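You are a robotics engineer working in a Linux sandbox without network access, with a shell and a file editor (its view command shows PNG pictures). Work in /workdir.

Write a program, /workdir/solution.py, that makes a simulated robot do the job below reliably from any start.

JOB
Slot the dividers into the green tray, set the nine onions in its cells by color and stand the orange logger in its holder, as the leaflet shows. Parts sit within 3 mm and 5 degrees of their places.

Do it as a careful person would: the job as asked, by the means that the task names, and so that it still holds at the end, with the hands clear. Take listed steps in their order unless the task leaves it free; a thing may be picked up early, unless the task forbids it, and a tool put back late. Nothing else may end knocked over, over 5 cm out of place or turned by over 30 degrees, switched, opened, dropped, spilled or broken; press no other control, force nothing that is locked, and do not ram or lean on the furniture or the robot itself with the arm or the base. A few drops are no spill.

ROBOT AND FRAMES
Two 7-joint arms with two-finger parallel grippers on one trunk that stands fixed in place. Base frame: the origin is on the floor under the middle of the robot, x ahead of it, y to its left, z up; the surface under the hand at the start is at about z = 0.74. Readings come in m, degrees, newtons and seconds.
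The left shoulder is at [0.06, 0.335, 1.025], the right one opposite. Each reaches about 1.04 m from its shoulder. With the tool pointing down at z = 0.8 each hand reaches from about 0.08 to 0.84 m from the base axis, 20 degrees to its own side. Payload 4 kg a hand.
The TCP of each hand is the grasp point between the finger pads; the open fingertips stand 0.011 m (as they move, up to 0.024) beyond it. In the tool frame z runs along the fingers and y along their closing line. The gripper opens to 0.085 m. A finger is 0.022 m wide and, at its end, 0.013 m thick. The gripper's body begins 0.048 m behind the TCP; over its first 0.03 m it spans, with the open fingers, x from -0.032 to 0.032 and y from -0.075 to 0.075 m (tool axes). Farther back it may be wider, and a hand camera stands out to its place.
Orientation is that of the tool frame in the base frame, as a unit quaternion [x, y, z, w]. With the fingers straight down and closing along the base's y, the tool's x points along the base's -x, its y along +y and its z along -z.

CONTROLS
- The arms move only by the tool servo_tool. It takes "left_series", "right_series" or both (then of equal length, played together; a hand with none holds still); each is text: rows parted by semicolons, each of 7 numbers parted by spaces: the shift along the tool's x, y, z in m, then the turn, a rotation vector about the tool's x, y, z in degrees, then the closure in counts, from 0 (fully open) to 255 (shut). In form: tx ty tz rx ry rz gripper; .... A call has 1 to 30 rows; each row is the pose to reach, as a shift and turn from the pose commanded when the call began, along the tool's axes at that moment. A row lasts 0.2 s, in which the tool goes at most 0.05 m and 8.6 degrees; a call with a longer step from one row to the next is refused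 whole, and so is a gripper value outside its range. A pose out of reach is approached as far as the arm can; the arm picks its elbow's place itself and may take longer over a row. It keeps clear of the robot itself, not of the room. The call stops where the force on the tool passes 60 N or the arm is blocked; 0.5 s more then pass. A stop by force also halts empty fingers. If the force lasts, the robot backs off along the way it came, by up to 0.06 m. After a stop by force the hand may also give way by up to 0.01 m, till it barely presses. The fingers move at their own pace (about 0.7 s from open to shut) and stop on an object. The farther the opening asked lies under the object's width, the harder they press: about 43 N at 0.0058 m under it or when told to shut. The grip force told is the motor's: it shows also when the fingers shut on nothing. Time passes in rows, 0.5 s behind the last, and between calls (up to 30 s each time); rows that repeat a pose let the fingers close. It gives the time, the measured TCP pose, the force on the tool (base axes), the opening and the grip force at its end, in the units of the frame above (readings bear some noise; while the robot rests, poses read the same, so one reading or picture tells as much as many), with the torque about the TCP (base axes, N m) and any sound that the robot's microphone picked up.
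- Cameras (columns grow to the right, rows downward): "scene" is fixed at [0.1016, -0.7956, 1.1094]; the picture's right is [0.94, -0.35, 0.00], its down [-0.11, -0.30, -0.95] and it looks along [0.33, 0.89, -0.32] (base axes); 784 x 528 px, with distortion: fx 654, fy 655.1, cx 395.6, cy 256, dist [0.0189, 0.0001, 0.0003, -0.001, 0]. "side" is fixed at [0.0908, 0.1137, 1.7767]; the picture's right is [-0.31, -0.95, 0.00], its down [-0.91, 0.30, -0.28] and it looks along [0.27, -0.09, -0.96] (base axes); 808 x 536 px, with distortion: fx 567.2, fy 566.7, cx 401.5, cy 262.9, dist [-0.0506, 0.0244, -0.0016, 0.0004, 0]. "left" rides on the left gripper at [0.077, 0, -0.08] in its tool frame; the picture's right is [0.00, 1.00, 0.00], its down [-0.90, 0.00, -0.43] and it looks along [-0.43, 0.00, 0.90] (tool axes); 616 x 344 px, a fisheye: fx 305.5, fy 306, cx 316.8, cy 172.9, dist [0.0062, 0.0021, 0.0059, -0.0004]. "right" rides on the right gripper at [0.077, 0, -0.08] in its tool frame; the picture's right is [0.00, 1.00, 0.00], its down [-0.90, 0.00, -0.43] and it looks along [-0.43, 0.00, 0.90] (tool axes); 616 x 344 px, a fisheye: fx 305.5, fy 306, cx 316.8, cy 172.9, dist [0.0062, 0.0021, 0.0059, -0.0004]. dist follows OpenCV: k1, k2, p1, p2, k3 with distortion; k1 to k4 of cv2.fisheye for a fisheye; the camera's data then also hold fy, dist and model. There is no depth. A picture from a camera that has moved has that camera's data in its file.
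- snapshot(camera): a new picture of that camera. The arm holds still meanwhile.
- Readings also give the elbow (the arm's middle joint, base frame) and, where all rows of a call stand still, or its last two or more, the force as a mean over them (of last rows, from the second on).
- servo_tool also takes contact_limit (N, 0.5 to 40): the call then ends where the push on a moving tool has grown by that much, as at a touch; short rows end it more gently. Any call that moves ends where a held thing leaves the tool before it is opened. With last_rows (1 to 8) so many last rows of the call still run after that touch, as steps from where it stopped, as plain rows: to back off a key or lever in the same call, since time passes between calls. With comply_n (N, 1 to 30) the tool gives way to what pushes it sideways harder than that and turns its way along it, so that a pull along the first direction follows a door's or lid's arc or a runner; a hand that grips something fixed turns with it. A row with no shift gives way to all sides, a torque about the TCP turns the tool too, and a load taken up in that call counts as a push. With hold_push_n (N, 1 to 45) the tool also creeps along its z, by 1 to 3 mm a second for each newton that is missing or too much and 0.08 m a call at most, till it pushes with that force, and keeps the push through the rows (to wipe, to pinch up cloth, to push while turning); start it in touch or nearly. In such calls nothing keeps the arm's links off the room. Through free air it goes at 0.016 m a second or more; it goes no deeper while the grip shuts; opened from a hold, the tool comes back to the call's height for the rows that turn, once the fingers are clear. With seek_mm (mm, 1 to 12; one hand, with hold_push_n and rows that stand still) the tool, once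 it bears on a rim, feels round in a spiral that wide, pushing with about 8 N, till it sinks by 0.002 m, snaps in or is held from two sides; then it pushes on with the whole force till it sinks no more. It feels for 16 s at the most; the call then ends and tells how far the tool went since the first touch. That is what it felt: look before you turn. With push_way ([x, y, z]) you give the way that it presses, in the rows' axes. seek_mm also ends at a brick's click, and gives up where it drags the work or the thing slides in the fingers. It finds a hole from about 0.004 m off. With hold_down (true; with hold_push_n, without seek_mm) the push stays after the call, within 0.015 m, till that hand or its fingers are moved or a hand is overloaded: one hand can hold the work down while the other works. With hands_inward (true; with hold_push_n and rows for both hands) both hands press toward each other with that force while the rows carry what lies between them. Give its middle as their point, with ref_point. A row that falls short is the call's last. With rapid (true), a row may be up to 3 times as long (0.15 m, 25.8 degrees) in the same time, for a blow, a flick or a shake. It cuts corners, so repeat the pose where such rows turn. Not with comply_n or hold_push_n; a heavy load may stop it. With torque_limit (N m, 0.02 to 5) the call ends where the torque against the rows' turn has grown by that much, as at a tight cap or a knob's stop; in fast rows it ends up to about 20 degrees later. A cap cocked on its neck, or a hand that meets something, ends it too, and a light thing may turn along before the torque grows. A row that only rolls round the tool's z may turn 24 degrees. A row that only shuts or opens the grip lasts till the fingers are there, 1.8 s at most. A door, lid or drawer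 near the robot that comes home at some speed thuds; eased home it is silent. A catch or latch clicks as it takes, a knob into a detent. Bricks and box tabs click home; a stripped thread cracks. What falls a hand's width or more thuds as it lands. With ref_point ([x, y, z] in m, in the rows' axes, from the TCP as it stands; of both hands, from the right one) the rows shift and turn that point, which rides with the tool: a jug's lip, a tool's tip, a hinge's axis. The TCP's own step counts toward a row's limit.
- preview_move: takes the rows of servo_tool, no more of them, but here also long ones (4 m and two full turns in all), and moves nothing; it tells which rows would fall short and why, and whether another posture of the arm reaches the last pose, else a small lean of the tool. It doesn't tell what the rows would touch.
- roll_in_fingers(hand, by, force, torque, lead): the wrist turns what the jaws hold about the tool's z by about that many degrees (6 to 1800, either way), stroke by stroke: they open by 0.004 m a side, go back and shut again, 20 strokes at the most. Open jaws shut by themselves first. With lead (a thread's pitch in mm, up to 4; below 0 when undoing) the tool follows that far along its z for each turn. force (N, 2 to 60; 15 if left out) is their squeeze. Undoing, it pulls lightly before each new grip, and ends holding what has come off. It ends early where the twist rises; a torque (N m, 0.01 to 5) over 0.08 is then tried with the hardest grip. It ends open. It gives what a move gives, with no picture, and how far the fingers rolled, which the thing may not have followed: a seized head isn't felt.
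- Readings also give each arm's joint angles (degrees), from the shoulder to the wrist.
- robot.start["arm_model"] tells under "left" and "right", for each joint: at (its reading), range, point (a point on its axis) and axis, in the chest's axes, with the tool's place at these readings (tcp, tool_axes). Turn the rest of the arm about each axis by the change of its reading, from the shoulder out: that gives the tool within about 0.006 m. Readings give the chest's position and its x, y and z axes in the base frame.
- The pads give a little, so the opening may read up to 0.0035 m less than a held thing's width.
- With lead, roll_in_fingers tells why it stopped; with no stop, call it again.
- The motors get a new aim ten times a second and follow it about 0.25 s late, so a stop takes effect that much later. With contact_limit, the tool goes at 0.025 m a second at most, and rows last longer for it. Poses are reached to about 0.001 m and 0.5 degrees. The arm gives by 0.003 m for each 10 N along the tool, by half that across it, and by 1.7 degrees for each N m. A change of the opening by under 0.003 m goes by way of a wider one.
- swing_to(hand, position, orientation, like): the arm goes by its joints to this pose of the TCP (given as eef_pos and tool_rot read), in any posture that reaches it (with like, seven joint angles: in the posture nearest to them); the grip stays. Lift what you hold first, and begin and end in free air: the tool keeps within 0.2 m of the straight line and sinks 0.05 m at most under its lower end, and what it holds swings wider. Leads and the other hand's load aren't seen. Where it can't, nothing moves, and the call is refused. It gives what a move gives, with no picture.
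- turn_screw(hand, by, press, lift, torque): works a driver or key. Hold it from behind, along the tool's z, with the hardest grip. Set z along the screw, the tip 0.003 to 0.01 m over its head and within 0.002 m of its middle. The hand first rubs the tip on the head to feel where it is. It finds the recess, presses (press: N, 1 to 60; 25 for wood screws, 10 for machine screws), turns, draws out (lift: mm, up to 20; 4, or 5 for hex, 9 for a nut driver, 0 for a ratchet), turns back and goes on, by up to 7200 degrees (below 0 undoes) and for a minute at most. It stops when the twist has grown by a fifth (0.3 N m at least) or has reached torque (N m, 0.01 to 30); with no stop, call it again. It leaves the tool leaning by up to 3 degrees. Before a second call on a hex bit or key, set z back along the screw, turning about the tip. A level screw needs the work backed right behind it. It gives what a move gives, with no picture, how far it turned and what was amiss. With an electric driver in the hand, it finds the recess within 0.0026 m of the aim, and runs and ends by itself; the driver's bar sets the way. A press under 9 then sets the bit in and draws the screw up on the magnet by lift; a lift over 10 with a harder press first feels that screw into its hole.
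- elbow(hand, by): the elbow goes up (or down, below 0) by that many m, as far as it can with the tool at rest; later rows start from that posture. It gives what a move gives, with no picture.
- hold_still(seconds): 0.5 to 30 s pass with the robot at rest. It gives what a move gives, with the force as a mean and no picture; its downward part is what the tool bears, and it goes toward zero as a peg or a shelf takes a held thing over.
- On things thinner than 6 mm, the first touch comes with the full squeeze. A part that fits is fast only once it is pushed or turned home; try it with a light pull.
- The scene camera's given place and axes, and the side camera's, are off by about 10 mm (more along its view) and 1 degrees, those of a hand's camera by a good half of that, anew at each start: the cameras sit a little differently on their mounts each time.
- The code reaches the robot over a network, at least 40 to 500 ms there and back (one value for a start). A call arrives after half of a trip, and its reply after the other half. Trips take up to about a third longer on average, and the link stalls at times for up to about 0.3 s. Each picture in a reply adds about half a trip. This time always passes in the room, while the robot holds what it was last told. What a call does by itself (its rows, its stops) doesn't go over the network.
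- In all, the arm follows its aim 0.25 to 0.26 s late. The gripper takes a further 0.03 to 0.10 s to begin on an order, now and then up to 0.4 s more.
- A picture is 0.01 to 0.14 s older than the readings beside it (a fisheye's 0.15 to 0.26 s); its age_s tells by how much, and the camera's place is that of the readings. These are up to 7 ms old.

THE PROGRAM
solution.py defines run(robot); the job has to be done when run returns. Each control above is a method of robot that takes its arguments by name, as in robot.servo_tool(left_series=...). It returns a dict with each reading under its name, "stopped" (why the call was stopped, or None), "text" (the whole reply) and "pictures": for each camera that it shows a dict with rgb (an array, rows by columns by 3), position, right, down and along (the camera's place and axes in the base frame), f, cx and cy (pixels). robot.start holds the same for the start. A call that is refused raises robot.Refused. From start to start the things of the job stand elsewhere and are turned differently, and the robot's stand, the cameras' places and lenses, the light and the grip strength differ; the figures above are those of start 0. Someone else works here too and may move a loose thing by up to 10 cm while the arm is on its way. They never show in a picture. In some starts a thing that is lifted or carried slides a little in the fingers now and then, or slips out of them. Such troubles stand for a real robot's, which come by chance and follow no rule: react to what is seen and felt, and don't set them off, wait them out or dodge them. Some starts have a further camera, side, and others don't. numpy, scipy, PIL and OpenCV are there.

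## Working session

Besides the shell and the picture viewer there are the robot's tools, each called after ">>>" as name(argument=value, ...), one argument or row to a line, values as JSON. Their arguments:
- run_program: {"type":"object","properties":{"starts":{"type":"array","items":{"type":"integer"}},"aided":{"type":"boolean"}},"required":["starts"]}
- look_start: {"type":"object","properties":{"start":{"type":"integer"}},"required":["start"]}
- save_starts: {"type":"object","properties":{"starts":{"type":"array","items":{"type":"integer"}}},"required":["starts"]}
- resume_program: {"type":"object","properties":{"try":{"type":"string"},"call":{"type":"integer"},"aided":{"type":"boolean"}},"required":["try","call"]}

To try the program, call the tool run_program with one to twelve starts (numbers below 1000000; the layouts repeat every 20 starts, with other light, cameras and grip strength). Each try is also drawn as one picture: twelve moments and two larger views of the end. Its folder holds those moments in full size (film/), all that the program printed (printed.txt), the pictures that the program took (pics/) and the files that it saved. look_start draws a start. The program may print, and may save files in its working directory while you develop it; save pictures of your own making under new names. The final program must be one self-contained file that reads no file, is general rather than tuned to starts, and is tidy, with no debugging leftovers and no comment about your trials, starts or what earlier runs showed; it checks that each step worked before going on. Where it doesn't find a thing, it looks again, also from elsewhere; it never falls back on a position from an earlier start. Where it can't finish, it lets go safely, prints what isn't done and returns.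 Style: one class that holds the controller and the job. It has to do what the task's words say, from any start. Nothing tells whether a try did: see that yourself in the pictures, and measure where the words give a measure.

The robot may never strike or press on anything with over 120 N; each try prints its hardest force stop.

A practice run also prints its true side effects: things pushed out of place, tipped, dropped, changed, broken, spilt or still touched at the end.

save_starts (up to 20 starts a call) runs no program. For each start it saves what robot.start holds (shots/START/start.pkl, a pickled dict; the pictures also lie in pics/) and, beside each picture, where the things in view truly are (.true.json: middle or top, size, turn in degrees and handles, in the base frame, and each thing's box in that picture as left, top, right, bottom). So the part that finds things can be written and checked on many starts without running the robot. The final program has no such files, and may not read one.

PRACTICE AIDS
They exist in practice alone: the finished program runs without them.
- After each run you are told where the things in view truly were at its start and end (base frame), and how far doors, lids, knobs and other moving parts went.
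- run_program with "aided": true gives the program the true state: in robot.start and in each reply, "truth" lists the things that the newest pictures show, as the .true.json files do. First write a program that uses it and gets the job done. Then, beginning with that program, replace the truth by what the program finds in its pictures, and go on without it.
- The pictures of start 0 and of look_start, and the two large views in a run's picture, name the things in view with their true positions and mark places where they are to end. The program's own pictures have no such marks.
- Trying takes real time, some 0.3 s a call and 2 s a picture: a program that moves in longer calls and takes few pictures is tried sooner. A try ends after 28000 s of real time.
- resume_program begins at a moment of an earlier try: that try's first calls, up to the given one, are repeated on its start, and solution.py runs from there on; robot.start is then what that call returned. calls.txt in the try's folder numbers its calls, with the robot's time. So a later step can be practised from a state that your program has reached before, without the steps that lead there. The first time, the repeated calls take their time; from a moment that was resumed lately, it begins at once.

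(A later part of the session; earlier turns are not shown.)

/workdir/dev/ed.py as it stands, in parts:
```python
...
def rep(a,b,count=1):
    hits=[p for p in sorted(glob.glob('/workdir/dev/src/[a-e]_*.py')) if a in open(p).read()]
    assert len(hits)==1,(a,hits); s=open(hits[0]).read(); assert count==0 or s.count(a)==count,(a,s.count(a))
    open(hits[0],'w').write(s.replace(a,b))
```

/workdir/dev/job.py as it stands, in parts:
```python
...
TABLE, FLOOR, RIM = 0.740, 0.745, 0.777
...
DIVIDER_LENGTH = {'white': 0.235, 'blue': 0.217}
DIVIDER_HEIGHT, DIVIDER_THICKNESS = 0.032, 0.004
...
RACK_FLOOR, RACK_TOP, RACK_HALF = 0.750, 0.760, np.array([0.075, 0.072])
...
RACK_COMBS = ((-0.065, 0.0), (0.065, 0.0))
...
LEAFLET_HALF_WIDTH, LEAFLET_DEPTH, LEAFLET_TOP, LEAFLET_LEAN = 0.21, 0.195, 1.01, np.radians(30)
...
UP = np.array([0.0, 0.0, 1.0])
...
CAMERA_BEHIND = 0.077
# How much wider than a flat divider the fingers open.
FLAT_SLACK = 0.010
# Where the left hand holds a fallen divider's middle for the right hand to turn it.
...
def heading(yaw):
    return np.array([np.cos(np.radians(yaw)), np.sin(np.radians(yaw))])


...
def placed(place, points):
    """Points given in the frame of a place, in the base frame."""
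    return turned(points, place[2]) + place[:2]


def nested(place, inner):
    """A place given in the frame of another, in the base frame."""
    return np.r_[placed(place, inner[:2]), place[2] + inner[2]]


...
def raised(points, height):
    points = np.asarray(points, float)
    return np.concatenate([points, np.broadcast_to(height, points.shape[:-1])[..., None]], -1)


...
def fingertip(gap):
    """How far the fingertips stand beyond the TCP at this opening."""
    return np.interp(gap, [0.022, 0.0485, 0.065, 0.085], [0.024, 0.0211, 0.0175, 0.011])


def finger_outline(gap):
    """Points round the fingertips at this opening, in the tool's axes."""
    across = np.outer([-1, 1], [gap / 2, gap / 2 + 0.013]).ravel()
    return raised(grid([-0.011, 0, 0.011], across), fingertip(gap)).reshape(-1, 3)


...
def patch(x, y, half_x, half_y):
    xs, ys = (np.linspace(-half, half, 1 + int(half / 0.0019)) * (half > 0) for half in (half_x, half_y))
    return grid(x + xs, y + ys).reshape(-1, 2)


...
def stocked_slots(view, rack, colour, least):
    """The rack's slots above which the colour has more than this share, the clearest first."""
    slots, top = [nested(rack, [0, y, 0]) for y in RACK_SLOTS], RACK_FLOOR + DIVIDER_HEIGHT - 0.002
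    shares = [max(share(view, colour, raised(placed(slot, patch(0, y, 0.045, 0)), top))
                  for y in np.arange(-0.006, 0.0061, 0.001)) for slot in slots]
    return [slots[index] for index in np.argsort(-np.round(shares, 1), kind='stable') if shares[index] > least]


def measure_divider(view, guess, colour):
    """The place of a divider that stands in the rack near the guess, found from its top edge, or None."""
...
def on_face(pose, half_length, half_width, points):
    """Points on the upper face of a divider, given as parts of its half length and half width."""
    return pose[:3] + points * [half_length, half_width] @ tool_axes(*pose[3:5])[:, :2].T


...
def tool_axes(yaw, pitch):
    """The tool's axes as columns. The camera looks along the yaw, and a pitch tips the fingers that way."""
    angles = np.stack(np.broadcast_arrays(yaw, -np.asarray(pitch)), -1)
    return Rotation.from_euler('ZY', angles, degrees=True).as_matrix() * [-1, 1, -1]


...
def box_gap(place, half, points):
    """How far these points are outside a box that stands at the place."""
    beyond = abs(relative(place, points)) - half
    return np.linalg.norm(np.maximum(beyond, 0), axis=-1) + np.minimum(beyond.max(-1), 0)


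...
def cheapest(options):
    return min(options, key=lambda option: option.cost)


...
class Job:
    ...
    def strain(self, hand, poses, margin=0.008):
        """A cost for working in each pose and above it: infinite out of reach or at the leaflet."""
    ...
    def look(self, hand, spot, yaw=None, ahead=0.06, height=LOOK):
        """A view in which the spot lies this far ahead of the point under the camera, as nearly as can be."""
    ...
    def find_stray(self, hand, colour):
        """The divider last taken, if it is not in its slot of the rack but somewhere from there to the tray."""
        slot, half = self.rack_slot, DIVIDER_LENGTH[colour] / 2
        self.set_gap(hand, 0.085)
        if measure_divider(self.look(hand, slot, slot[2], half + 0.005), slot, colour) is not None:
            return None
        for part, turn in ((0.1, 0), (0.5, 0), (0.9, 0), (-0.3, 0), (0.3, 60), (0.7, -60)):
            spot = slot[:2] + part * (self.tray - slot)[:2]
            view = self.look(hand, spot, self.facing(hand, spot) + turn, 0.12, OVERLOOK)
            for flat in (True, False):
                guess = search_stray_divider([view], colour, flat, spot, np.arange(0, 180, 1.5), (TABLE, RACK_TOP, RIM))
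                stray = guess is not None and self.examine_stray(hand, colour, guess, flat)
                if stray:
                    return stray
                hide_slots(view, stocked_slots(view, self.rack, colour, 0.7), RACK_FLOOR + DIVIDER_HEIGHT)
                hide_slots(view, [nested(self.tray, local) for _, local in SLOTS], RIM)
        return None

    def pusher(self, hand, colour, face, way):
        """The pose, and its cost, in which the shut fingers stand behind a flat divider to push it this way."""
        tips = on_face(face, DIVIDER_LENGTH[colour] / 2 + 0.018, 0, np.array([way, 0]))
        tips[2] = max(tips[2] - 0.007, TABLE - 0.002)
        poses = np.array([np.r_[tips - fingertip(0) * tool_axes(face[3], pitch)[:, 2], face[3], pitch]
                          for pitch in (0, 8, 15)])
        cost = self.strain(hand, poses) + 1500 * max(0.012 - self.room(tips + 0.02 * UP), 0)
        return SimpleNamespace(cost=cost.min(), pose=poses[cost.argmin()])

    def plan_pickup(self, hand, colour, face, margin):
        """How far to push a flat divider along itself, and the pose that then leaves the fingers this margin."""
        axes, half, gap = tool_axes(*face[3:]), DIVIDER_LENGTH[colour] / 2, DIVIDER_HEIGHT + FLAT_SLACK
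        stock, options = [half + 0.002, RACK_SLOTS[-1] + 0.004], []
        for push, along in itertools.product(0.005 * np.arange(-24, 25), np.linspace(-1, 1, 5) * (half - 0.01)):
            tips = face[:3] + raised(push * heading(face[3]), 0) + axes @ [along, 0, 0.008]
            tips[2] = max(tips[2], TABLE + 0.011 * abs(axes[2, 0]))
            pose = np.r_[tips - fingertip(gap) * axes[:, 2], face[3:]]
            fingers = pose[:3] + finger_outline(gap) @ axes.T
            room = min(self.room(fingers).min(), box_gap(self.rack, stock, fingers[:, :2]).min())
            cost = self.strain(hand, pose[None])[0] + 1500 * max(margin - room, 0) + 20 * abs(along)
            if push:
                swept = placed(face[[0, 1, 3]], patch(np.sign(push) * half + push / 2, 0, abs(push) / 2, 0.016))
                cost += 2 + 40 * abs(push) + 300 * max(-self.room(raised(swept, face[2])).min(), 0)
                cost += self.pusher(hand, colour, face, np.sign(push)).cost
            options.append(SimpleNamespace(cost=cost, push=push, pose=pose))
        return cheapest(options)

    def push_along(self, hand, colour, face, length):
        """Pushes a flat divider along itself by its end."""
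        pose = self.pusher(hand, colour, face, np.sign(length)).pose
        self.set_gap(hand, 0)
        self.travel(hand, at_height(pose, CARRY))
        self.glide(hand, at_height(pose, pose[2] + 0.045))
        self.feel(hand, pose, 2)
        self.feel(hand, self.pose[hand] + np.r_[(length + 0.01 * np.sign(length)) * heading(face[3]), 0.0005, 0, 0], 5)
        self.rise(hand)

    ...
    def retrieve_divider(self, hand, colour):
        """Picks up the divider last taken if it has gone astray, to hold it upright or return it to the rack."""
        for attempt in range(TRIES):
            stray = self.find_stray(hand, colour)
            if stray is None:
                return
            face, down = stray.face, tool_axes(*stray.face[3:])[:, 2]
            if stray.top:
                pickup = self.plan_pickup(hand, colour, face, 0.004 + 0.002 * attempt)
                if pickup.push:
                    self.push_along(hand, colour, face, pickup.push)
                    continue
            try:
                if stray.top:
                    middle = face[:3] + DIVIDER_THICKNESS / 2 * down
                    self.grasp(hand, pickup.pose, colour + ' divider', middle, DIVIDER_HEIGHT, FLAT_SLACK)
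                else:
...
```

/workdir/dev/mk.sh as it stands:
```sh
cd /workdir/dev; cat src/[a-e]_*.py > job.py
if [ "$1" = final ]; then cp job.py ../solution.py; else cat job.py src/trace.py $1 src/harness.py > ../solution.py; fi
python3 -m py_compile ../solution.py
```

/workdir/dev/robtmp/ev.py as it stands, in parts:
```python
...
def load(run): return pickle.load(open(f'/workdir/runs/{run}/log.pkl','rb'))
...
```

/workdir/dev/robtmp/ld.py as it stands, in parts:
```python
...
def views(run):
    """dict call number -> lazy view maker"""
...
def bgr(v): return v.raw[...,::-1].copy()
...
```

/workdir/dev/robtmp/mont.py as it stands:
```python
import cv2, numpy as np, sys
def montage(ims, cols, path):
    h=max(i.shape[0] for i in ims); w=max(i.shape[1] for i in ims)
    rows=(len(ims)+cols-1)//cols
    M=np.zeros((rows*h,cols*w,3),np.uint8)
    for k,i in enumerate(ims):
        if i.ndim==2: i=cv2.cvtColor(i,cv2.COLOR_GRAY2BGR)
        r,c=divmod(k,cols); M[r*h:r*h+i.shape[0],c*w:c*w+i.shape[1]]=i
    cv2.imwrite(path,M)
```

```bash
cd /workdir/runs; sed -n 440,476p 050_start717/trace.txt | cut -c1-230; sed -n 590,640p 050_start717/trace.txt | cut -c1-200; ls 050_start717/pics | wc -l
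```

```text
      > examine_stray(left, white, [ 0.3274  0.3195  0.744  90.      0.    ], True)
        #229 l t573 [0.3462, 0.2689, 0.929] F [0.9, 0.4, 0.3] M [-0.02, 0.02, 0.0] gap 0.0851 J [-19  10 -35 122   8  50  70] 
        #230 snap left
        #231 l t575 [0.3789, 0.2913, 0.9699] F [-0.4, 0.5, -0.4] M [-0.03, -0.01, 0.02] gap 0.0851 J [-23  10 -34 113   6  59  76] 
        #232 snap left
        = search_stray_divider([view, view], white, True, [0.3274 0.3195], array, [0.74   0.7453 0.7506 0.7559 0.7611 0.7664 0.7717 0.777 ]) -> [ 0.3234  0.2875  0.7546 90.      0.    ]
        = fit_stray_divider([view, view], [ 0.3234  0.2875  0.7546 90.      0.    ], white, 0.032) -> None
      = search_stray_divider([view], white, False, [0.4814 0.2835], array, [0.74, 0.76, 0.777]) -> [ 0.5814  0.3815  0.772  25.5     0.    ]
      > examine_stray(left, white, [ 0.5814  0.3815  0.772  25.5     0.    ], False)
        #233 l t588 [0.6321, 0.3915, 0.9301] F [0.9, 0.5, -0.4] M [0.01, 0.02, -0.01] gap 0.0851 J [ -8  41  -3  67   2  71 -20] 
        #234 snap left
        #235 l t590 [0.604, 0.4054, 0.9696] F [-1.0, 0.0, 0.2] M [0.02, 0.01, 0.0] gap 0.0851 J [-10  36  -3  70   2  74 -19] 
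        #236 snap left
        = search_stray_divider([view, view], white, False, [0.5814 0.3815], array, [0.74   0.7453 0.7506 0.7559 0.7611 0.7664 0.7717 0.777 ]) -> [  0.5574   0.4075   0.7773 206.5      0.    ]
        = fit_stray_divider([view, view], [  0.5574   0.4075   0.7773 206.5      0.    ], white, 0.004) -> [  0.564    0.4095   0.783  206.1381  -0.5986]
      #237 l t595 [0.5128, 0.1821, 0.969] F [0.3, 1.4, 0.9] M [-0.03, 0.02, 0.0] gap 0.0851 J [  8  27 -16  86   8  67  -6] 
      #238 snap left
      = search_stray_divider([view], white, True, [0.4723 0.197 ], array, [0.74, 0.76, 0.777]) -> [ 0.6263  0.353   0.744  22.5     0.    ]
      > examine_stray(left, white, [ 0.6263  0.353   0.744  22.5     0.    ], True)
        #239 l t604 [0.6783, 0.3611, 0.9311] F [-0.2, -0.8, 0.4] M [-0.01, 0.01, 0.01] gap 0.0851 J [ -4  48  -2  54   2  78 -20] 
        #240 snap left
        #241 l t607 [0.6497, 0.3759, 0.9693] F [0.4, -0.3, -0.6] M [0.02, 0.0, -0.01] gap 0.0851 J [ -6  42  -3  58   2  79 -19] 
        #242 snap left
        = search_stray_divider([view, view], white, True, [0.6263 0.353 ], array, [0.74   0.7453 0.7506 0.7559 0.7611 0.7664 0.7717 0.777 ]) -> [  0.6303   0.343    0.7599 202.5      0.    ]
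        = fit_stray_divider([view, view], [  0.6303   0.343    0.7599 202.5      0.    ], white, 0.032) -> [  0.6304   0.3439   0.7631 202.474    0.5463]
      < examine_stray {face=[  0.6304   0.3439   0.7631 202.474    0.5463] top=-1}
    < find_stray {face=[  0.6304   0.3439   0.7631 202.474    0.5463] top=-1}
    > plan_pickup(left, white, [  0.6304   0.3439   0.7631 202.474    0.5463], 0.004)
    < plan_pickup {cost=2.8118 push=0.0 pose=[  0.6305   0.3439   0.7769 202.474    0.5463]}
    > grasp(left, [  0.6305   0.3439   0.7769 202.474    0.5463], white divider, [0.6304 0.3439 0.7611], 0.032, 0.01)
      #243 l t614 [0.6498, 0.3757, 0.9691] F [-0.02, 0.08, 0.07] M [0.0, 0.0, 0.03] gap 0.042 J [ -6  42  -3  58   2  79 -19] 
      #244 l t616 [0.6285, 0.3437, 0.8795] F [-0.8, -0.1, -0.3] M [0.0, -0.03, 0.0] gap 0.042 J [ -4  44  -4  73   3  64 -23] 
      #245 l t618 [0.6301, 0.3442, 0.8187] F [0.8, 0.3, 0.6] M [0.0, -0.03, -0.01] gap 0.042 J [ -4  48  -4  76   3  56 -23] 
      #246 l t620 [0.6314, 0.3443, 0.7822] F [-1.1, 0.6, -0.2] M [-0.02, -0.02, 0.0] gap 0.042 J [ -4  52  -4  77   3  52 -23] STOP row 11 (left hand): the force on the tool changed by as much as 
    ! grasp RuntimeError('the fingers met something above the white divider')
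    #247 l t623 [0.6299, 0.3445, 0.8803] F [0.6, -0.3, -0.7] M [-0.02, -0.03, 0.01] gap 0.042 J [ -4  44  -4  72   3  64 -23] 
    > find_stray(left, white)
      > examine_stray(left, white, [ 0.6263  0.353   0.744  22.5     0.    ], True)
        #311 l t803 [0.6779, 0.3634, 0.9313] F [0.3, 0.1, 0.2] M [-0.02, 0.01, 0.01] gap 0.0852 J [ -1  48   5  55  -4  78 -17] 
        #312 snap left
        #313 l t805 [0.6501, 0.3748, 0.9704] F [0.7, 0.0, 0.2] M [0.05, 0.0, 0.01] gap 0.0852 J [ -2  42   5  58  -3  80 -16] 
        #314 snap left
        = search_stray_divider([view, view], white, True, [0.6263 0.353 ], array, [0.74   0.7453 0.7506 0.7559 0.7611 0.7664 0.7717 0.777 ]) -> [  0.6323   0.345    0.7651 202.5      0.    ]
        = fit_stray_divider([view, view], [  0.6323   0.345    0.7651 202.5      0.    ], white, 0.032) -> [  0.6307   0.3442   0.7647 202.522   -0.2704]
      < examine_stray {face=[  0.6307   0.3442   0.7647 202.522   -0.2704] top=-1}
    < find_stray {face=[  0.6307   0.3442   0.7647 202.522   -0.2704] top=-1}
    > plan_pickup(left, white, [  0.6307   0.3442   0.7647 202.522   -0.2704], 0.01)
    < plan_pickup {cost=2.7453 push=0.0 pose=[  0.6307   0.3442   0.7785 202.522   -0.2704]}
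    > grasp(left, [  0.6307   0.3442   0.7785 202.522   -0.2704], white divider, [0.6307 0.3442 0.7627], 0.032, 0.01)
      #315 l t812 [0.6502, 0.3747, 0.9703] F [0.12, 0.09, -0.02] M [0.04, -0.05, 0.0] gap 0.0423 J [ -2  42   5  58  -3  80 -16] 
      #316 l t814 [0.6296, 0.3444, 0.8801] F [0.6, 0.7, -0.2] M [0.01, 0.01, -0.01] gap 0.0423 J [  1  43   4  74  -3  63 -19] 
      #317 l t816 [0.6301, 0.3444, 0.8181] F [0.3, -0.4, 0.2] M [0.0, 0.0, 0.0] gap 0.0423 J [  1  48   4  77  -4  55 -18] 
      #318 l t819 [0.6304, 0.344, 0.782] F [0.5, -0.1, -0.1] M [-0.02, 0.01, 0.01] gap 0.0423 J [  1  51   4  78  -4  51 -18] STOP row 11 (left hand): the force on the tool changed by as much as 
    ! grasp RuntimeError('the fingers met something above the white divider')
    #319 l t821 [0.6303, 0.3434, 0.8794] F [-0.5, 0.4, -0.4] M [-0.01, 0.03, 0.01] gap 0.0423 J [  1  43   4  74  -4  63 -19] 
    > find_stray(left, white)
      #320 l t823 [0.6303, 0.3434, 0.8793] F [-0.14, 0.11, 0.08] M [0.0, -0.02, -0.03] gap 0.085 J [  1  43   4  74  -4  63 -19] 
      #321 l t825 [0.5276, 0.3088, 0.9078] F [0.2, 0.5, 0.4] M [0.0, 0.01, 0.02] gap 0.085 J [ 2 29  0 94  0 56 -8] 
      #322 snap left
      = measure_divider(view, [  0.4837   0.3051 186.    ], white) -> None
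      #323 l t827 [0.5238, 0.2794, 0.9705] F [0.6, -0.4, -0.3] M [0.01, 0.02, -0.02] gap 0.085 J [ 4 25 -4 88  2 66  0] 
      #324 snap left
      = search_stray_divider([view], white, True, [0.4814 0.2835], array, [0.74, 0.76, 0.777]) -> [ 0.3274  0.3215  0.744  90.      0.    ]
      > examine_stray(left, white, [ 0.3274  0.3215  0.744  90.      0.    ], True)
        #325 l t839 [0.345, 0.2517, 0.9302] F [-0.7, 0.5, 0.1] M [-0.02, 0.01, -0.02] gap 0.085 J [ -5   9 -23 122   5  50  69] 
        #326 snap left
        #327 l t841 [0.3819, 0.2917, 0.9693] F [0.2, 0.8, -0.4] M [-0.01, 0.01, 0.02] gap 0.085 J [-11   9 -20 113   4  59  80] 
        #328 snap left
        = search_stray_divider([view, view], white, True, [0.3274 0.3215], array, [0.74   0.7453 0.7506 0.7559 0.7611 0.7664 0.7717 0.777 ]) -> [ 0.3214  0.2655  0.744  90.      0.    ]
        = fit_stray_divider([view, view], [ 0.3214  0.2655  0.744  90.      0.    ], white, 0.032) -> None
      = search_stray_divider([view], white, False, [0.4814 0.2835], array, [0.74, 0.76, 0.777]) -> [ 0.5634  0.3735  0.772  25.5     0.    ]
      > examine_stray(left, white, [ 0.5634  0.3735  0.772  25.5     0.    ], False)
        #329 l t852 [0.6142, 0.3839, 0.9314] F [-0.4, -0.2, -0.3] M [-0.03, 0.01, 0.01] gap 0.085 J [ -1  39   8  72  -6  69 -16] 
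        #330 snap left
        #331 l t854 [0.5858, 0.3978, 0.9714] F [-0.7, 0.0, 0.6] M [0.02, 0.04, -0.02] gap 0.085 J [ -3  33   8  75  -5  72 -14] 
        #332 snap left
        = search_stray_divider([view, view], white, False, [0.5634 0.3735], array, [0.74   0.7453 0.7506 0.7559 0.7611 0.7664 0.7717 0.777 ]) -> [  0.5374   0.3975   0.7773 206.5      0.    ]
        = fit_stray_divider([view, view], [  0.5374   0.3975   0.7773 206.5      0.    ], white, 0.004) -> [  0.5361   0.3965   0.7809 206.2855   0.7203]
      #333 l t859 [0.5124, 0.1849, 0.971] F [-0.1, -0.6, 0.1] M [-0.02, 0.02, 0.0] gap 0.085 J [14 26 -5 86  2 67 -1] 
      #334 snap left
      = search_stray_divider([view], white, True, [0.4723 0.197 ], array, [0.74, 0.76, 0.777]) -> [ 0.6263  0.353   0.744  22.5     0.    ]
      > examine_stray(left, white, [ 0.6263  0.353   0.744  22.5     0.    ], True)
        #335 l t868 [0.6799, 0.362, 0.9297] F [-0.6, -0.3, 0.0] M [0.03, 0.02, 0.02] gap 0.085 J [  0  48   7  54  -5  78 -16] 
        #336 snap left
        #337 l t871 [0.6494, 0.376, 0.9711] F [-0.5, -1.1, -0.2] M [-0.01, 0.0, 0.01] gap 0.085 J [ -2  42   7  59  -5  80 -15] 
        #338 snap left
        = search_stray_divider([view, view], white, True, [0.6263 0.353 ], array, [0.74   0.7453 0.7506 0.7559 0.7611 0.7664 0.7717 0.777 ]) -> [  0.6283   0.343    0.7599 202.5      0.    ]
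        = fit_stray_divider([view, view], [  0.6283   0.343    0.7599 202.5      0.    ], white, 0.032) -> [  0.6305   0.344    0.7635 202.4804   0.1764]
286
```

```bash
cd /workdir/dev; cat > t76.py <<'E'
from ld import *
out,get=views('050_start717')
ims=[bgr(get(n)) for n in (240,242)]
out,get=views('050_start720')
k=[n for n in sorted(out) if n>60][:6]; print(k,[out[n][3][:50] for n in k])
ims+=[bgr(get(n)) for n in k[2:4]]
cv2.imwrite('/workdir/view/s717.png',np.vstack([np.hstack(ims[:2]),np.hstack(ims[2:])]))
E
sh mk.sh final; OMP_NUM_THREADS=1 python3 t76.py; sed -n 640,720p ../runs/050_start717/trace.txt | grep -v "search_stray\|snap\|examine" | cut -c1-200
```

```text
[62, 64, 66, 68, 76, 78] ['= measure_divider(view, [  0.3734   0.3563 164.312', '= search_stray_divider([view], white, True, [0.374', '', '= search_stray_divider([view, view], white, True, ', '= measure_divider(view, [  0.3734   0.3563 164.312', '= search_stray_divider([view], white, True, [0.374']
        = fit_stray_divider([view, view], [  0.6283   0.343    0.7599 202.5      0.    ], white, 0.032) -> [  0.6305   0.344    0.7635 202.4804   0.1764]
    < find_stray {face=[  0.6305   0.344    0.7635 202.4804   0.1764] top=-1}
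    > plan_pickup(left, white, [  0.6305   0.344    0.7635 202.4804   0.1764], 0.012)
    < plan_pickup {cost=2.7879 push=0.0 pose=[  0.6305   0.344    0.7773 202.4804   0.1764]}
    > grasp(left, [  0.6305   0.344    0.7773 202.4804   0.1764], white divider, [0.6305 0.344  0.7615], 0.032, 0.01)
      #339 l t877 [0.6495, 0.3759, 0.9706] F [0.21, -0.19, -0.18] M [0.0, -0.01, -0.01] gap 0.0424 J [ -2  42   7  59  -5  80 -15] 
      #340 l t879 [0.6297, 0.344, 0.8811] F [0.4, 1.0, 0.5] M [-0.01, 0.0, -0.02] gap 0.0424 J [  2  43   6  73  -5  64 -18] 
      #341 l t881 [0.6297, 0.3437, 0.8165] F [0.5, 0.0, 0.1] M [0.03, 0.0, 0.0] gap 0.0424 J [  2  48   6  77  -5  56 -17] 
      #342 l t884 [0.6296, 0.3449, 0.7821] F [-0.8, 0.4, 0.1] M [0.02, -0.01, 0.01] gap 0.0424 J [  1  51   6  78  -6  51 -17] STOP row 11 (left hand): the force on the tool changed by as much as 
    ! grasp RuntimeError('the fingers met something above the white divider')
    #343 l t886 [0.6289, 0.3449, 0.8805] F [-0.1, -0.1, 0.4] M [0.01, -0.01, 0.0] gap 0.0424 J [  2  43   6  73  -5  64 -17] 
    > find_stray(left, white)
      #344 l t888 [0.629, 0.3448, 0.8802] F [-0.15, -0.02, 0.24] M [0.0, -0.03, 0.01] gap 0.0851 J [  2  43   6  73  -5  64 -17] 
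      #345 l t890 [0.529, 0.3091, 0.9106] F [-0.4, 0.0, 0.0] M [-0.02, 0.0, 0.0] gap 0.0851 J [ 4 29  2 94 -1 57 -8] 
      = measure_divider(view, [  0.4837   0.3051 186.    ], white) -> None
      #347 l t892 [0.5229, 0.2787, 0.9688] F [1.2, 0.4, 1.1] M [0.03, 0.0, 0.0] gap 0.0851 J [ 5 25 -2 89  0 66  0] 
        #349 l t903 [0.3441, 0.2513, 0.9294] F [0.6, 0.7, 0.1] M [0.03, 0.01, -0.01] gap 0.0851 J [ -3   9 -21 122   4  50  70] 
        #351 l t905 [0.3813, 0.292, 0.9702] F [0.1, -0.8, 0.5] M [0.02, -0.02, 0.0] gap 0.0851 J [ -9   8 -18 113   3  59  80] 
        = fit_stray_divider([view, view], [ 0.3214  0.2655  0.744  90.      0.    ], white, 0.032) -> None
        #353 l t918 [0.6154, 0.3855, 0.93] F [0.8, 0.5, -0.9] M [0.0, -0.02, -0.01] gap 0.0851 J [ -1  39  10  72  -7  70 -15] 
        #355 l t920 [0.5875, 0.399, 0.9698] F [-0.6, 0.7, -0.3] M [0.01, 0.01, -0.01] gap 0.0851 J [ -2  34  10  74  -6  73 -13] 
        = fit_stray_divider([view, view], [  0.5754   0.4175   0.772  206.5      0.    ], white, 0.004) -> None
      #357 l t925 [0.5143, 0.1815, 0.969] F [0.1, 0.0, 0.7] M [0.0, -0.01, -0.01] gap 0.0851 J [16 27 -3 86  2 67 -1] 
        #359 l t936 [0.6738, 0.3595, 0.9317] F [-0.5, 0.6, -0.3] M [0.01, 0.02, -0.03] gap 0.0851 J [  1  47   8  56  -6  77 -16] 
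        #361 l t938 [0.6485, 0.3756, 0.9699] F [0.3, 0.3, 0.6] M [0.0, -0.05, -0.03] gap 0.0851 J [ -1  42   8  59  -6  79 -14] 
        = fit_stray_divider([view, view], [  0.6323   0.345    0.7651 202.5      0.    ], white, 0.032) -> [  0.6306   0.3442   0.7656 202.5059  -0.5137]
    < find_stray {face=[  0.6306   0.3442   0.7656 202.5059  -0.5137] top=-1}
    > plan_pickup(left, white, [  0.6306   0.3442   0.7656 202.5059  -0.5137], 0.014)
    < plan_pickup {cost=2.6892 push=0.0 pose=[  0.6304   0.3442   0.7794 202.5059  -0.5137]}
    > grasp(left, [  0.6304   0.3442   0.7794 202.5059  -0.5137], white divider, [0.6306 0.3443 0.7636], 0.032, 0.01)
      #363 l t945 [0.6484, 0.3757, 0.9698] F [-0.08, -0.04, -0.21] M [0.01, -0.02, 0.01] gap 0.0421 J [ -1  42   8  59  -6  79 -14] 
      #364 l t947 [0.6298, 0.3437, 0.8804] F [1.0, 1.2, 0.4] M [-0.03, -0.02, 0.05] gap 0.0421 J [  3  43   8  74  -6  63 -17] 
      #365 l t949 [0.6298, 0.3442, 0.8191] F [0.2, 0.5, -0.3] M [0.04, 0.03, 0.0] gap 0.0421 J [  2  48   7  78  -7  55 -16] 
      #366 l t952 [0.6314, 0.344, 0.7822] F [0.1, 0.1, 0.8] M [0.0, 0.02, 0.02] gap 0.0424 J [  2  51   7  79  -7  51 -16] STOP row 11 (left hand): the force on the tool changed by as much as 
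      #367 l t953 [0.6315, 0.3442, 0.7835] F [-0.23, 0.4, 2.5] M [0.0, 0.04, 0.01] gap 0.0319 J [  2  51   7  78  -7  51 -16] 
    #368 l t955 [0.6313, 0.344, 0.8125] F [-0.1, 0.5, -0.7] M [-0.02, -0.02, 0.0] gap 0.0319 J [  2  48   7  78  -7  54 -16] 
    #369 l t957 [0.632, 0.3451, 0.8801] F [-0.1, 0.4, -0.2] M [0.01, 0.02, -0.01] gap 0.0319 J [  3  43   8  73  -6  63 -17] 
    > turn_upright(left, white, -1)
      #370 r t959 [0.3488, -0.5619, 0.9603] F [-0.25, 0.11, -0.07] M [0.02, 0.01, 0.0] gap 0.0602 J [-36  14   4 107  -1  59   2] 
      > park()
        #371 l t963 [0.3509, 0.5639, 0.9588] F [-0.3, 0.2, -0.4] M [0.0, -0.01, 0.01] gap 0.0319 J [-25  14  17 108  -5  59   6] 
        > untwist(left)
      #372 r t967 [0.4069, -0.0144, 0.9244] F [-0.9, 0.2, -0.7] M [0.03, -0.02, 0.0] gap 0.0601 J [ 12  24 -34 107  10  38  19] 
      #373 r t970 [0.4191, 0.1029, 0.9205] F [0.1, 0.2, -0.3] M [0.0, -0.01, 0.0] gap 0.0604 J [-26 107 -82 115  36   0  72] 
      #374 r elbow t971 [0.4188, 0.103, 0.9204] F [-0.1, -0.6, 0.1] M [-0.01, 0.01, 0.02] gap 0.0604 J [-26 106 -82 116  36   0  72] 
      #375 l t974 [0.419, 0.2904, 0.9384] F [-0.1, 1.0, 0.2] M [0.0, -0.02, 0.01] gap 0.0319 J [ 16  14  12 112  -4  54 -91] 
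      #376 l t979 [0.4208, 0.2213, 0.9386] F [-0.5, -0.8, 0.2] M [0.02, -0.01, 0.0] gap 0.0319 J [  24   16   10  109   -4   55 -103] 
      #377 r t980 [0.4197, 0.1026, 0.9202] F [1.35, -0.21, 0.24] M [-0.07, 0.0, -0.13] gap 0.0319 J [-27 106 -82 116  36   0  72] 
      > release(left, 0.02)
        #378 l t982 [0.4214, 0.221, 0.9389] F [-0.78, 0.14, 0.0] M [0.0, 0.04, -0.02] gap 0.052 J [  24   16   10  109   -3   55 -103] 
        #379 r hold_still t983 [0.419, 0.1027, 0.92] F [0.03, -0.14, -0.09] M [-0.03, 0.01, 0.0] gap 0.0319 J [-27 106 -82 116  36   0  72] 
        #380 l t985 [0.4206, 0.2208, 0.9743] F [0.0, 0.4, -0.2] M [0.0, 0.0, 0.02] gap 0.052 J [  25   14   10  105   -3   61 -104] 
      > roll(right, 90)
        #381 r t988 [0.42, 0.1026, 0.9209] F [0.1, 0.3, -0.1] M [-0.04, -0.02, -0.04] gap 0.0319 J [-27 106 -82 116  -8   0  26] 
      > grasp_divider(left, white, [  0.42   0.22 -90.  ], 0.904)
        > grasp(left, [  0.42    0.22    0.938 -90.      0.   ], white divider, [0.42  0.22  0.904], 0.004, 0.016)
          #382 l t990 [0.4205, 0.2208, 0.9741] F [0.18, -0.15, -0.05] M [0.01, -0.01, -0.02] gap 0.02 J [  25   14   10  105   -3   61 -104] 
          #383 l t991 [0.4201, 0.2199, 0.9786] F [-0.3, 0.0, -0.1] M [0.0, 0.02, -0.01] gap 0.02 J [  25   13   10  105   -3   62 -104] 
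          #384 l t993 [0.4201, 0.2199, 0.9786] F [0.23, 0.18, 0.04] M [-0.02, 0.0, -0.01] gap 0.02 J [  25   13   10  105   -3   62 -104] 
          #385 l t996 [0.4195, 0.2196, 0.9381] F [-0.4, 0.7, 0.0] M [0.02, -0.01, 0.02] gap 0.02 J [  24   16   10  109   -3   55 -103] 
          #386 l t997 [0.4191, 0.2195, 0.9383] F [-1.6, -0.21, 0.06] M [-0.02, 0.05, -0.06] gap 0.004 J [  24   16   10  109   -3   55 -103] 
```

View /workdir/view/s717.png

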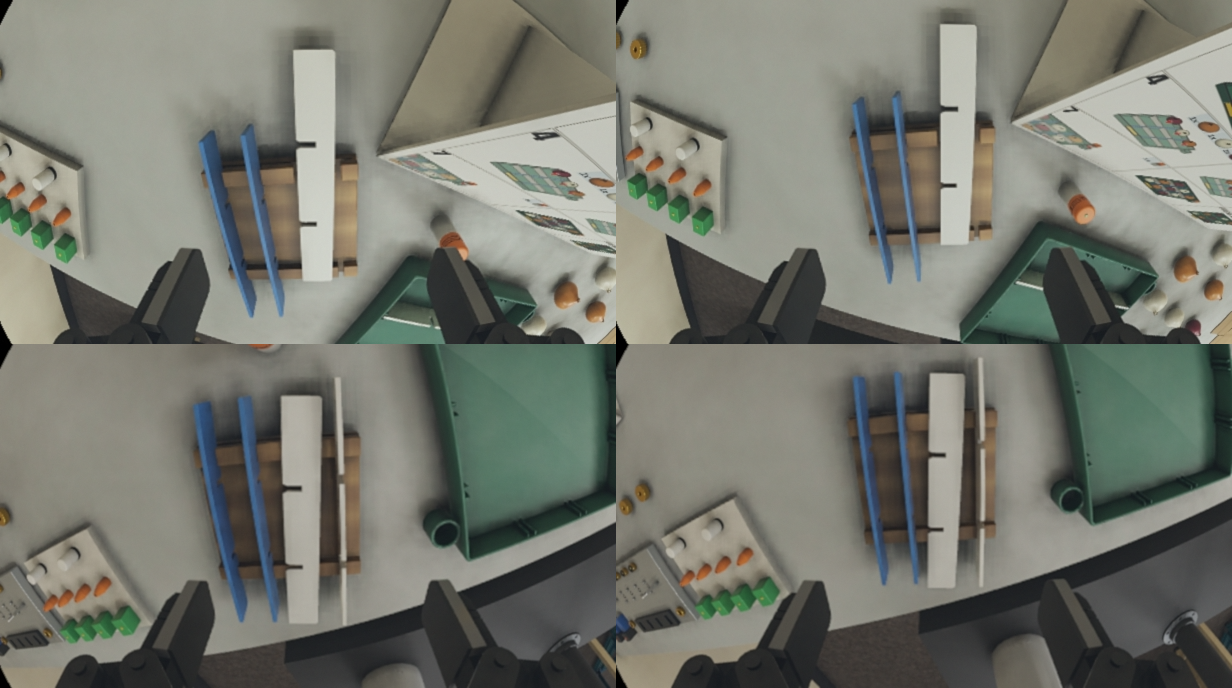

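```bash
cd /workdir/dev; grep -n "def stocked_slots" -A14 src/b_vision.py; grep -n "def search_rack" -A24 src/b_vision.py; grep -n "def measure_divider" -A32 src/b_vision.py; grep -n "def hide_slots" -A10 src/b_vision.py; grep -n "def box_gap" -A6 src/*.py; grep -n "def patch" -A5 src/*.py;  grep -n "def on_face" -A6 src/*.py; grep -n "FLAT_SLACK\|RACK_COMBS\|RACK_HALF\|RACK_TOP" src/*.py; cat ed.py; python3 -c "
import json
for t in json.load(open('/workdir/shots/0/pics/000_side.true.json'))['things']:
    if 'rack' in t['name'] or 'divider' in t['name'] or 'stand' in t['name']: print(t)"
```

```text
270:def stocked_slots(view, rack, colour, least):
271-    """The rack's slots above which the colour has more than this share, the clearest first."""
272-    slots, top = [nested(rack, [0, y, 0]) for y in RACK_SLOTS], RACK_FLOOR + DIVIDER_HEIGHT - 0.002
273-    shares = [max(share(view, colour, raised(placed(slot, patch(0, y, 0.045, 0)), top))
274-                  for y in np.arange(-0.006, 0.0061, 0.001)) for slot in slots]
275-    return [slots[index] for index in np.argsort(-np.round(shares, 1), kind='stable') if shares[index] > least]
276-
277-
278-def measure_divider(view, guess, colour):
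279-    """The place of a divider that stands in the rack near the guess, found from its top edge, or None."""
280-    signal, half, top = divider_signal(view, colour), DIVIDER_LENGTH[colour] / 2, RACK_FLOOR + DIVIDER_HEIGHT
281-
282-    def ridge(points):
283-        across = turned([0, 1], guess[2])
284-        strips = [np.mean([sample(signal, project(view, raised(points + (offset + k) * across, top)))
141:def search_rack(views):
142-    pattern = [('wood', 0.753, patch(0, 0, 0.068, 0.066), 1.0), ('wood', 0.753, border(0.086, 0.084, 0.01), -1.0),
143-               ('blue', 0.768, np.concatenate([patch(0, y, 0.107, 0.002) for y in RACK_SLOTS]), 2.0),
144-               ('blue', 0.768, border(0.125, 0.09, 0.01), -1.0)]
145-    place, score = match(views, pattern, np.arange(-90, 90, 3))
146-    return place if score > 0.55 else None
147-
148-
149-def search_leaflet(views):
150-    """The middle of the leaflet's foot, with y pointing behind it, found from its printed trays."""
151-    pattern = []
152-    for x, slope, _, _ in LEAFLET_ICONS:
153-        back, height = slope * np.sin(LEAFLET_LEAN), TABLE + slope * np.cos(LEAFLET_LEAN)
154-        pattern += [('print', height, patch(x, back, 0.028, 0.012), 1 / 9),
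155-                    ('print', height, patch(x + 0.066, back, 0.012, 0.012), -1 / 9)]
156-    place, score = match(views, pattern, np.arange(-130, -49, 3), np.array([0.7, 0.0]), (0.4, 0.75))
157-    return fit_leaflet(views, place) if score > 0.25 else None
158-
159-
160-def fit_leaflet(views, guess):
161-    """The leaflet's place at which its printed trays stand out best from the paper round them."""
162-    inner = np.concatenate([patch(*icon) for icon in LEAFLET_ICONS])[::3]
163-    outer = np.concatenate([border(half_x + 0.009, half_y + 0.005, 0.004) + (x, slope)
164-                            for x, slope, half_x, half_y in LEAFLET_ICONS])[::3]
165-    prints = [cv2.GaussianBlur(coloured(view, 'print') * view.usable, (0, 0), 1.5) for view in views]
278:def measure_divider(view, guess, colour):
279-    """The place of a divider that stands in the rack near the guess, found from its top edge, or None."""
280-    signal, half, top = divider_signal(view, colour), DIVIDER_LENGTH[colour] / 2, RACK_FLOOR + DIVIDER_HEIGHT
281-
282-    def ridge(points):
283-        across = turned([0, 1], guess[2])
284-        strips = [np.mean([sample(signal, project(view, raised(points + (offset + k) * across, top)))
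285-                           for k in (-0.0008, 0, 0.0008)], 0) for offset in (0, -0.0045, 0.0045)]
286-        return strips[0] - np.maximum(strips[1], strips[2]), strips[0] - (strips[1] + strips[2]) / 2
287-
288-    along = np.linspace(-0.75, 0.75, 40) * half
289-    lines = grid(np.arange(-0.012, 0.0121, 0.0004), np.arange(-0.12, 0.121, 0.004)).reshape(-1, 2)
290-    points = np.stack(np.broadcast_arrays(along, lines[:, :1] + lines[:, 1:] * along), -1)
291-    strength = np.tanh(ridge(placed(guess, points))[0] / 0.25).mean(1)
292-    offset, slope = lines[strength.argmax()]
293-    line = np.r_[placed(guess, [0, offset]), guess[2] + np.degrees(np.arctan(slope))]
294-    if strength.max() < 0.25 or share(view, colour, raised(placed(line, raised(along[:, None], 0)), top)) < 0.7:
295-        return None
296-    marks, signs = np.transpose(TOP_MARKS[colour])
297-    shifts = np.arange(-0.05, 0.05, 0.0002)
298-    points = placed(line, raised((marks[:, None] + shifts)[..., None], 0))
299-    rises = signs[:, None] * gaussian_filter1d(ridge(points)[1], 4, order=1)
300-    rough = shifts[gaussian_filter1d(rises, 5).sum(0).argmax()]
301-    found = np.where(abs(shifts - rough) < 0.004, rises, -1).argmax(1)
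302-    points = raised(points[np.arange(len(marks)), found], top)
303-    if not sees(view, points).all():
304-        return None
305-    weights = np.linalg.norm(points - view.eye, axis=1) ** -4.0
306-    return nested(line, [np.average(shifts[found], weights=weights), 0, 0])
307-
308-
309-def divider_miss(view, slot, colour):
310-    """How far a divider's ends are off the height of the rim, seen from aside; infinite if it is not in the slot."""
322:def hide_slots(view, places, top):
323-    """Masks the top edges of dividers at these places out of the view."""
324-    edges = [project(view, raised(placed(place, patch(0, 0, 0.12, 0)), top)).astype(np.int32) for place in places]
325-    cv2.polylines(view.usable, edges, False, 0, 15)
326-
327-
328-def search_stray_divider(views, colour, flat, middle, yaws, levels):
329-    """The pose of the upper face of what looks like a divider lying flat, or else standing on its edge, or None."""
330-    half, found = DIVIDER_LENGTH[colour] / 2, []
331-    for level in levels:
332-        if flat:
src/c_geom.py:40:def box_gap(place, half, points):
src/c_geom.py-41-    """How far these points are outside a box that stands at the place."""
src/c_geom.py-42-    beyond = abs(relative(place, points)) - half
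src/c_geom.py-43-    return np.linalg.norm(np.maximum(beyond, 0), axis=-1) + np.minimum(beyond.max(-1), 0)
src/c_geom.py-44-
src/c_geom.py-45-
src/c_geom.py-46-def held_balls(name, offset):
src/b_vision.py:97:def patch(x, y, half_x, half_y):
src/b_vision.py-98-    xs, ys = (np.linspace(-half, half, 1 + int(half / 0.0019)) * (half > 0) for half in (half_x, half_y))
src/b_vision.py-99-    return grid(x + xs, y + ys).reshape(-1, 2)
src/b_vision.py-100-
src/b_vision.py-101-
src/b_vision.py-102-def border(half_x, half_y, half_width):
src/b_vision.py:346:def on_face(pose, half_length, half_width, points):
src/b_vision.py-347-    """Points on the upper face of a divider, given as parts of its half length and half width."""
src/b_vision.py-348-    return pose[:3] + points * [half_length, half_width] @ tool_axes(*pose[3:5])[:, :2].T
src/b_vision.py-349-
src/b_vision.py-350-
src/b_vision.py-351-def fit_stray_divider(views, guess, colour, width):
src/b_vision.py-352-    """The pose of a divider's upper face, which is this wide, fitted to its outline; or None."""
src/a_head.py:33:RACK_FLOOR, RACK_TOP, RACK_HALF = 0.750, 0.760, np.array([0.075, 0.072])
src/a_head.py:36:RACK_COMBS = ((-0.065, 0.0), (0.065, 0.0))
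src/a_head.py:64:FLAT_SLACK = 0.010
src/d_robot.py:290:                 if abs(thing.spot[1]) < WORK_HALF_WIDTH and box_gap(self.rack, RACK_HALF, thing.spot) > 0]
src/e_job.py:11:                   (box_gap(self.rack, RACK_HALF, spots), RACK_TOP),
src/e_job.py:144:        return place if distance(placed(place, RACK_COMBS), placed(slot, RACK_COMBS)).max() < 0.003 else slot
src/e_job.py:195:                guess = search_stray_divider([view], colour, flat, spot, np.arange(0, 180, 1.5), (TABLE, RACK_TOP, RIM))
src/e_job.py:214:        axes, half, gap = tool_axes(*face[3:]), DIVIDER_LENGTH[colour] / 2, DIVIDER_HEIGHT + FLAT_SLACK
src/e_job.py:278:                    self.grasp(hand, pickup.pose, colour + ' divider', middle, DIVIDER_HEIGHT, FLAT_SLACK)
src/e_job.py:525:                                placed(self.rack, corners * RACK_HALF),
import glob
def rep(a,b,count=1):
    hits=[p for p in sorted(glob.glob('/workdir/dev/src/[a-e]_*.py')) if a in open(p).read()]
    assert len(hits)==1,(a,hits); s=open(hits[0]).read(); assert count==0 or s.count(a)==count,(a,s.count(a))
    open(hits[0],'w').write(s.replace(a,b))
{'name': 'white divider', 'centre': [0.374, 0.356, 0.766], 'size': [0.235, 0.004, 0.032], 'yaw': -16.0, 'tilt': 0, 'foot_top_z': [0.75, 0.782], 'box': [216, 253, 228, 383]}
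{'name': 'blue divider', 'centre': [0.393, 0.426, 0.766], 'size': [0.217, 0.004, 0.032], 'yaw': -16.0, 'tilt': 0, 'foot_top_z': [0.75, 0.782], 'box': [175, 259, 191, 377]}
{'name': 'white divider', 'centre': [0.364, 0.322, 0.766], 'size': [0.235, 0.004, 0.032], 'yaw': -16.0, 'tilt': 0, 'foot_top_z': [0.75, 0.782], 'box': [237, 252, 247, 383]}
{'name': 'blue divider', 'centre': [0.383, 0.391, 0.766], 'size': [0.217, 0.004, 0.032], 'yaw': -16.0, 'tilt': 0, 'foot_top_z': [0.75, 0.782], 'box': [195, 259, 209, 380]}
```

```bash
cd /workdir/dev; cp -r src src_v8; cp job.py job_v8.py; cat > e25.py <<'E'
from ed import rep
rep("""RACK_COMBS = ((-0.065, 0.0), (0.065, 0.0))""", """RACK_COMBS, COMB_HALF = ((-0.065, 0.0), (0.065, 0.0)), np.array([0.010, 0.072])""")
rep("""# How much wider than a flat divider the fingers open.
FLAT_SLACK = 0.010""", """# How much wider than a flat divider the fingers open, in the open and in a tight spot.
FLAT_SLACKS = (0.010, 0.005)""")
rep("""    across = np.outer([-1, 1], [gap / 2, gap / 2 + 0.013]).ravel()""", """    across = np.outer([-1, 1], gap / 2 + np.linspace(0, 0.013, 4)).ravel()""")
rep("""                   (box_gap(self.rack, RACK_HALF, spots), RACK_TOP),
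                   (box_gap(leaflet, [LEAFLET_HALF_WIDTH, LEAFLET_DEPTH / 2], spots), RIM)]
""", """                   (box_gap(self.rack, RACK_HALF, spots), RACK_FLOOR),
                   (box_gap(leaflet, [LEAFLET_HALF_WIDTH, LEAFLET_DEPTH / 2], spots), RIM)]
        shapes += [(box_gap(nested(self.rack, (*comb, 0)), COMB_HALF, spots), RACK_TOP) for comb in RACK_COMBS]
""")
rep("""        if measure_divider(self.look(hand, slot, slot[2], half + 0.005), slot, colour) is not None:
            return None
""", """        view = self.look(hand, slot, slot[2], half + 0.005)
        if measure_divider(view, slot, colour) is not None:
            return None
        stock = [place for kind in DIVIDER_LENGTH for place in stocked_slots(view, self.rack, kind, 0.3)]
""")
rep("""                if stray:
                    return stray
""", """                if stray:
                    stray.neighbours = [place for place in map(self.nearest_slot, stock)
                                        if box_gap(stray.face[[0, 1, 3]], [half, DIVIDER_HEIGHT / 2], place[:2]) > 0.002]
                    return stray
""")
rep('''    def pusher(self, hand, colour, face, way):
        """The pose, and its cost, in which the shut fingers stand behind a flat divider to push it this way."""
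        tips = on_face(face, DIVIDER_LENGTH[colour] / 2 + 0.018, 0, np.array([way, 0]))
''', '''    def pusher(self, hand, colour, face, length):
        """The pose, and its cost, in which the shut fingers stand behind a flat divider to push it this far."""
        half, way = DIVIDER_LENGTH[colour] / 2, np.sign(length)
        tips = on_face(face, half + 0.018, 0, np.array([way, 0]))
''')
rep("""        cost = self.strain(hand, poses) + 1500 * max(0.012 - self.room(tips + 0.02 * UP), 0)
        return SimpleNamespace(cost=cost.min(), pose=poses[cost.argmin()])
""", """        path = tips + raised(np.outer(np.linspace(0, length + 0.018 * way, 30), heading(face[3])), 0)
        swept = placed(face[[0, 1, 3]], patch(way * half + length / 2, 0, abs(length) / 2, 0.016))
        cost = (self.strain(hand, poses) + 2 + 40 * abs(length) + 1500 * max(0.012 - self.room(tips + 0.02 * UP), 0)
                + 300 * max(-self.room(raised(swept, face[2])).min(), 0) + 100 * (self.room(path).min() < 0))
        return SimpleNamespace(cost=cost.min(), pose=poses[cost.argmin()])
""")
s = open('src/e_job.py').read()
a, b = s.index("    def plan_pickup("), s.index("    def push_along(")
s = s[:a] + '''    def plan_pickup(self, hand, colour, stray, margin):
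        """How far to push a flat divider along itself, and the grip that then leaves the fingers this margin."""
        face, half, options = stray.face, DIVIDER_LENGTH[colour] / 2, []
        axes, outline = tool_axes(*face[3:]), [DIVIDER_LENGTH['white'] / 2 + 0.002, DIVIDER_THICKNESS / 2]
        for push in 0.005 * np.arange(-24, 25):
            effort = self.pusher(hand, colour, face, push).cost if push else 0
            for along, slack in itertools.product(np.linspace(-1, 1, 9) * (half - 0.01), FLAT_SLACKS):
                tips = face[:3] + raised(push * heading(face[3]), 0) + axes @ [along, 0, 0.008]
                tips[2] = max(tips[2], TABLE + 0.011 * abs(axes[2, 0]))
                pose = np.r_[tips - fingertip(DIVIDER_HEIGHT + slack) * axes[:, 2], face[3:]]
                fingers = pose[:3] + finger_outline(DIVIDER_HEIGHT + slack) @ axes.T
                room = np.min([self.room(fingers)] + [box_gap(at, outline, fingers[:, :2]) for at in stray.neighbours])
                cost = (effort + self.strain(hand, pose[None])[0] + 20 * abs(along) - 200 * slack
                        + 1500 * max(margin - room, 0) + 20 * (room < 0.001))
                options.append(SimpleNamespace(cost=cost, push=push, pose=pose, slack=slack))
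        return cheapest(options)

''' + s[b:]
open('src/e_job.py', 'w').write(s)
rep("""        pose = self.pusher(hand, colour, face, np.sign(length)).pose""", """        pose = self.pusher(hand, colour, face, length).pose""")
rep("""self.plan_pickup(hand, colour, face, 0.004 + 0.002 * attempt)""", """self.plan_pickup(hand, colour, stray, 0.004 + 0.002 * attempt)""")
rep("""middle, DIVIDER_HEIGHT, FLAT_SLACK)""", """middle, DIVIDER_HEIGHT, pickup.slack)""")
E
python3 e25.py; sh mk.sh final; awk 'length>120' job.py; grep -n "plan_pickup" t*.py | head; grep -l "plan_pickup" ../runs/*/trace.txt
```

```text
                                        if box_gap(stray.face[[0, 1, 3]], [half, DIVIDER_HEIGHT / 2], place[:2]) > 0.002]
../runs/032_start710/trace.txt
../runs/032_start711/trace.txt
../runs/033_start711/trace.txt
../runs/033_start712/trace.txt
../runs/033_start714/trace.txt
../runs/035_start714/trace.txt
../runs/035_start716/trace.txt
../runs/035_start718/trace.txt
../runs/036_start714/trace.txt
../runs/036_start717/trace.txt
../runs/036_start719/trace.txt
../runs/036_start720/trace.txt
../runs/050_start717/trace.txt
../runs/050_start720/trace.txt
```

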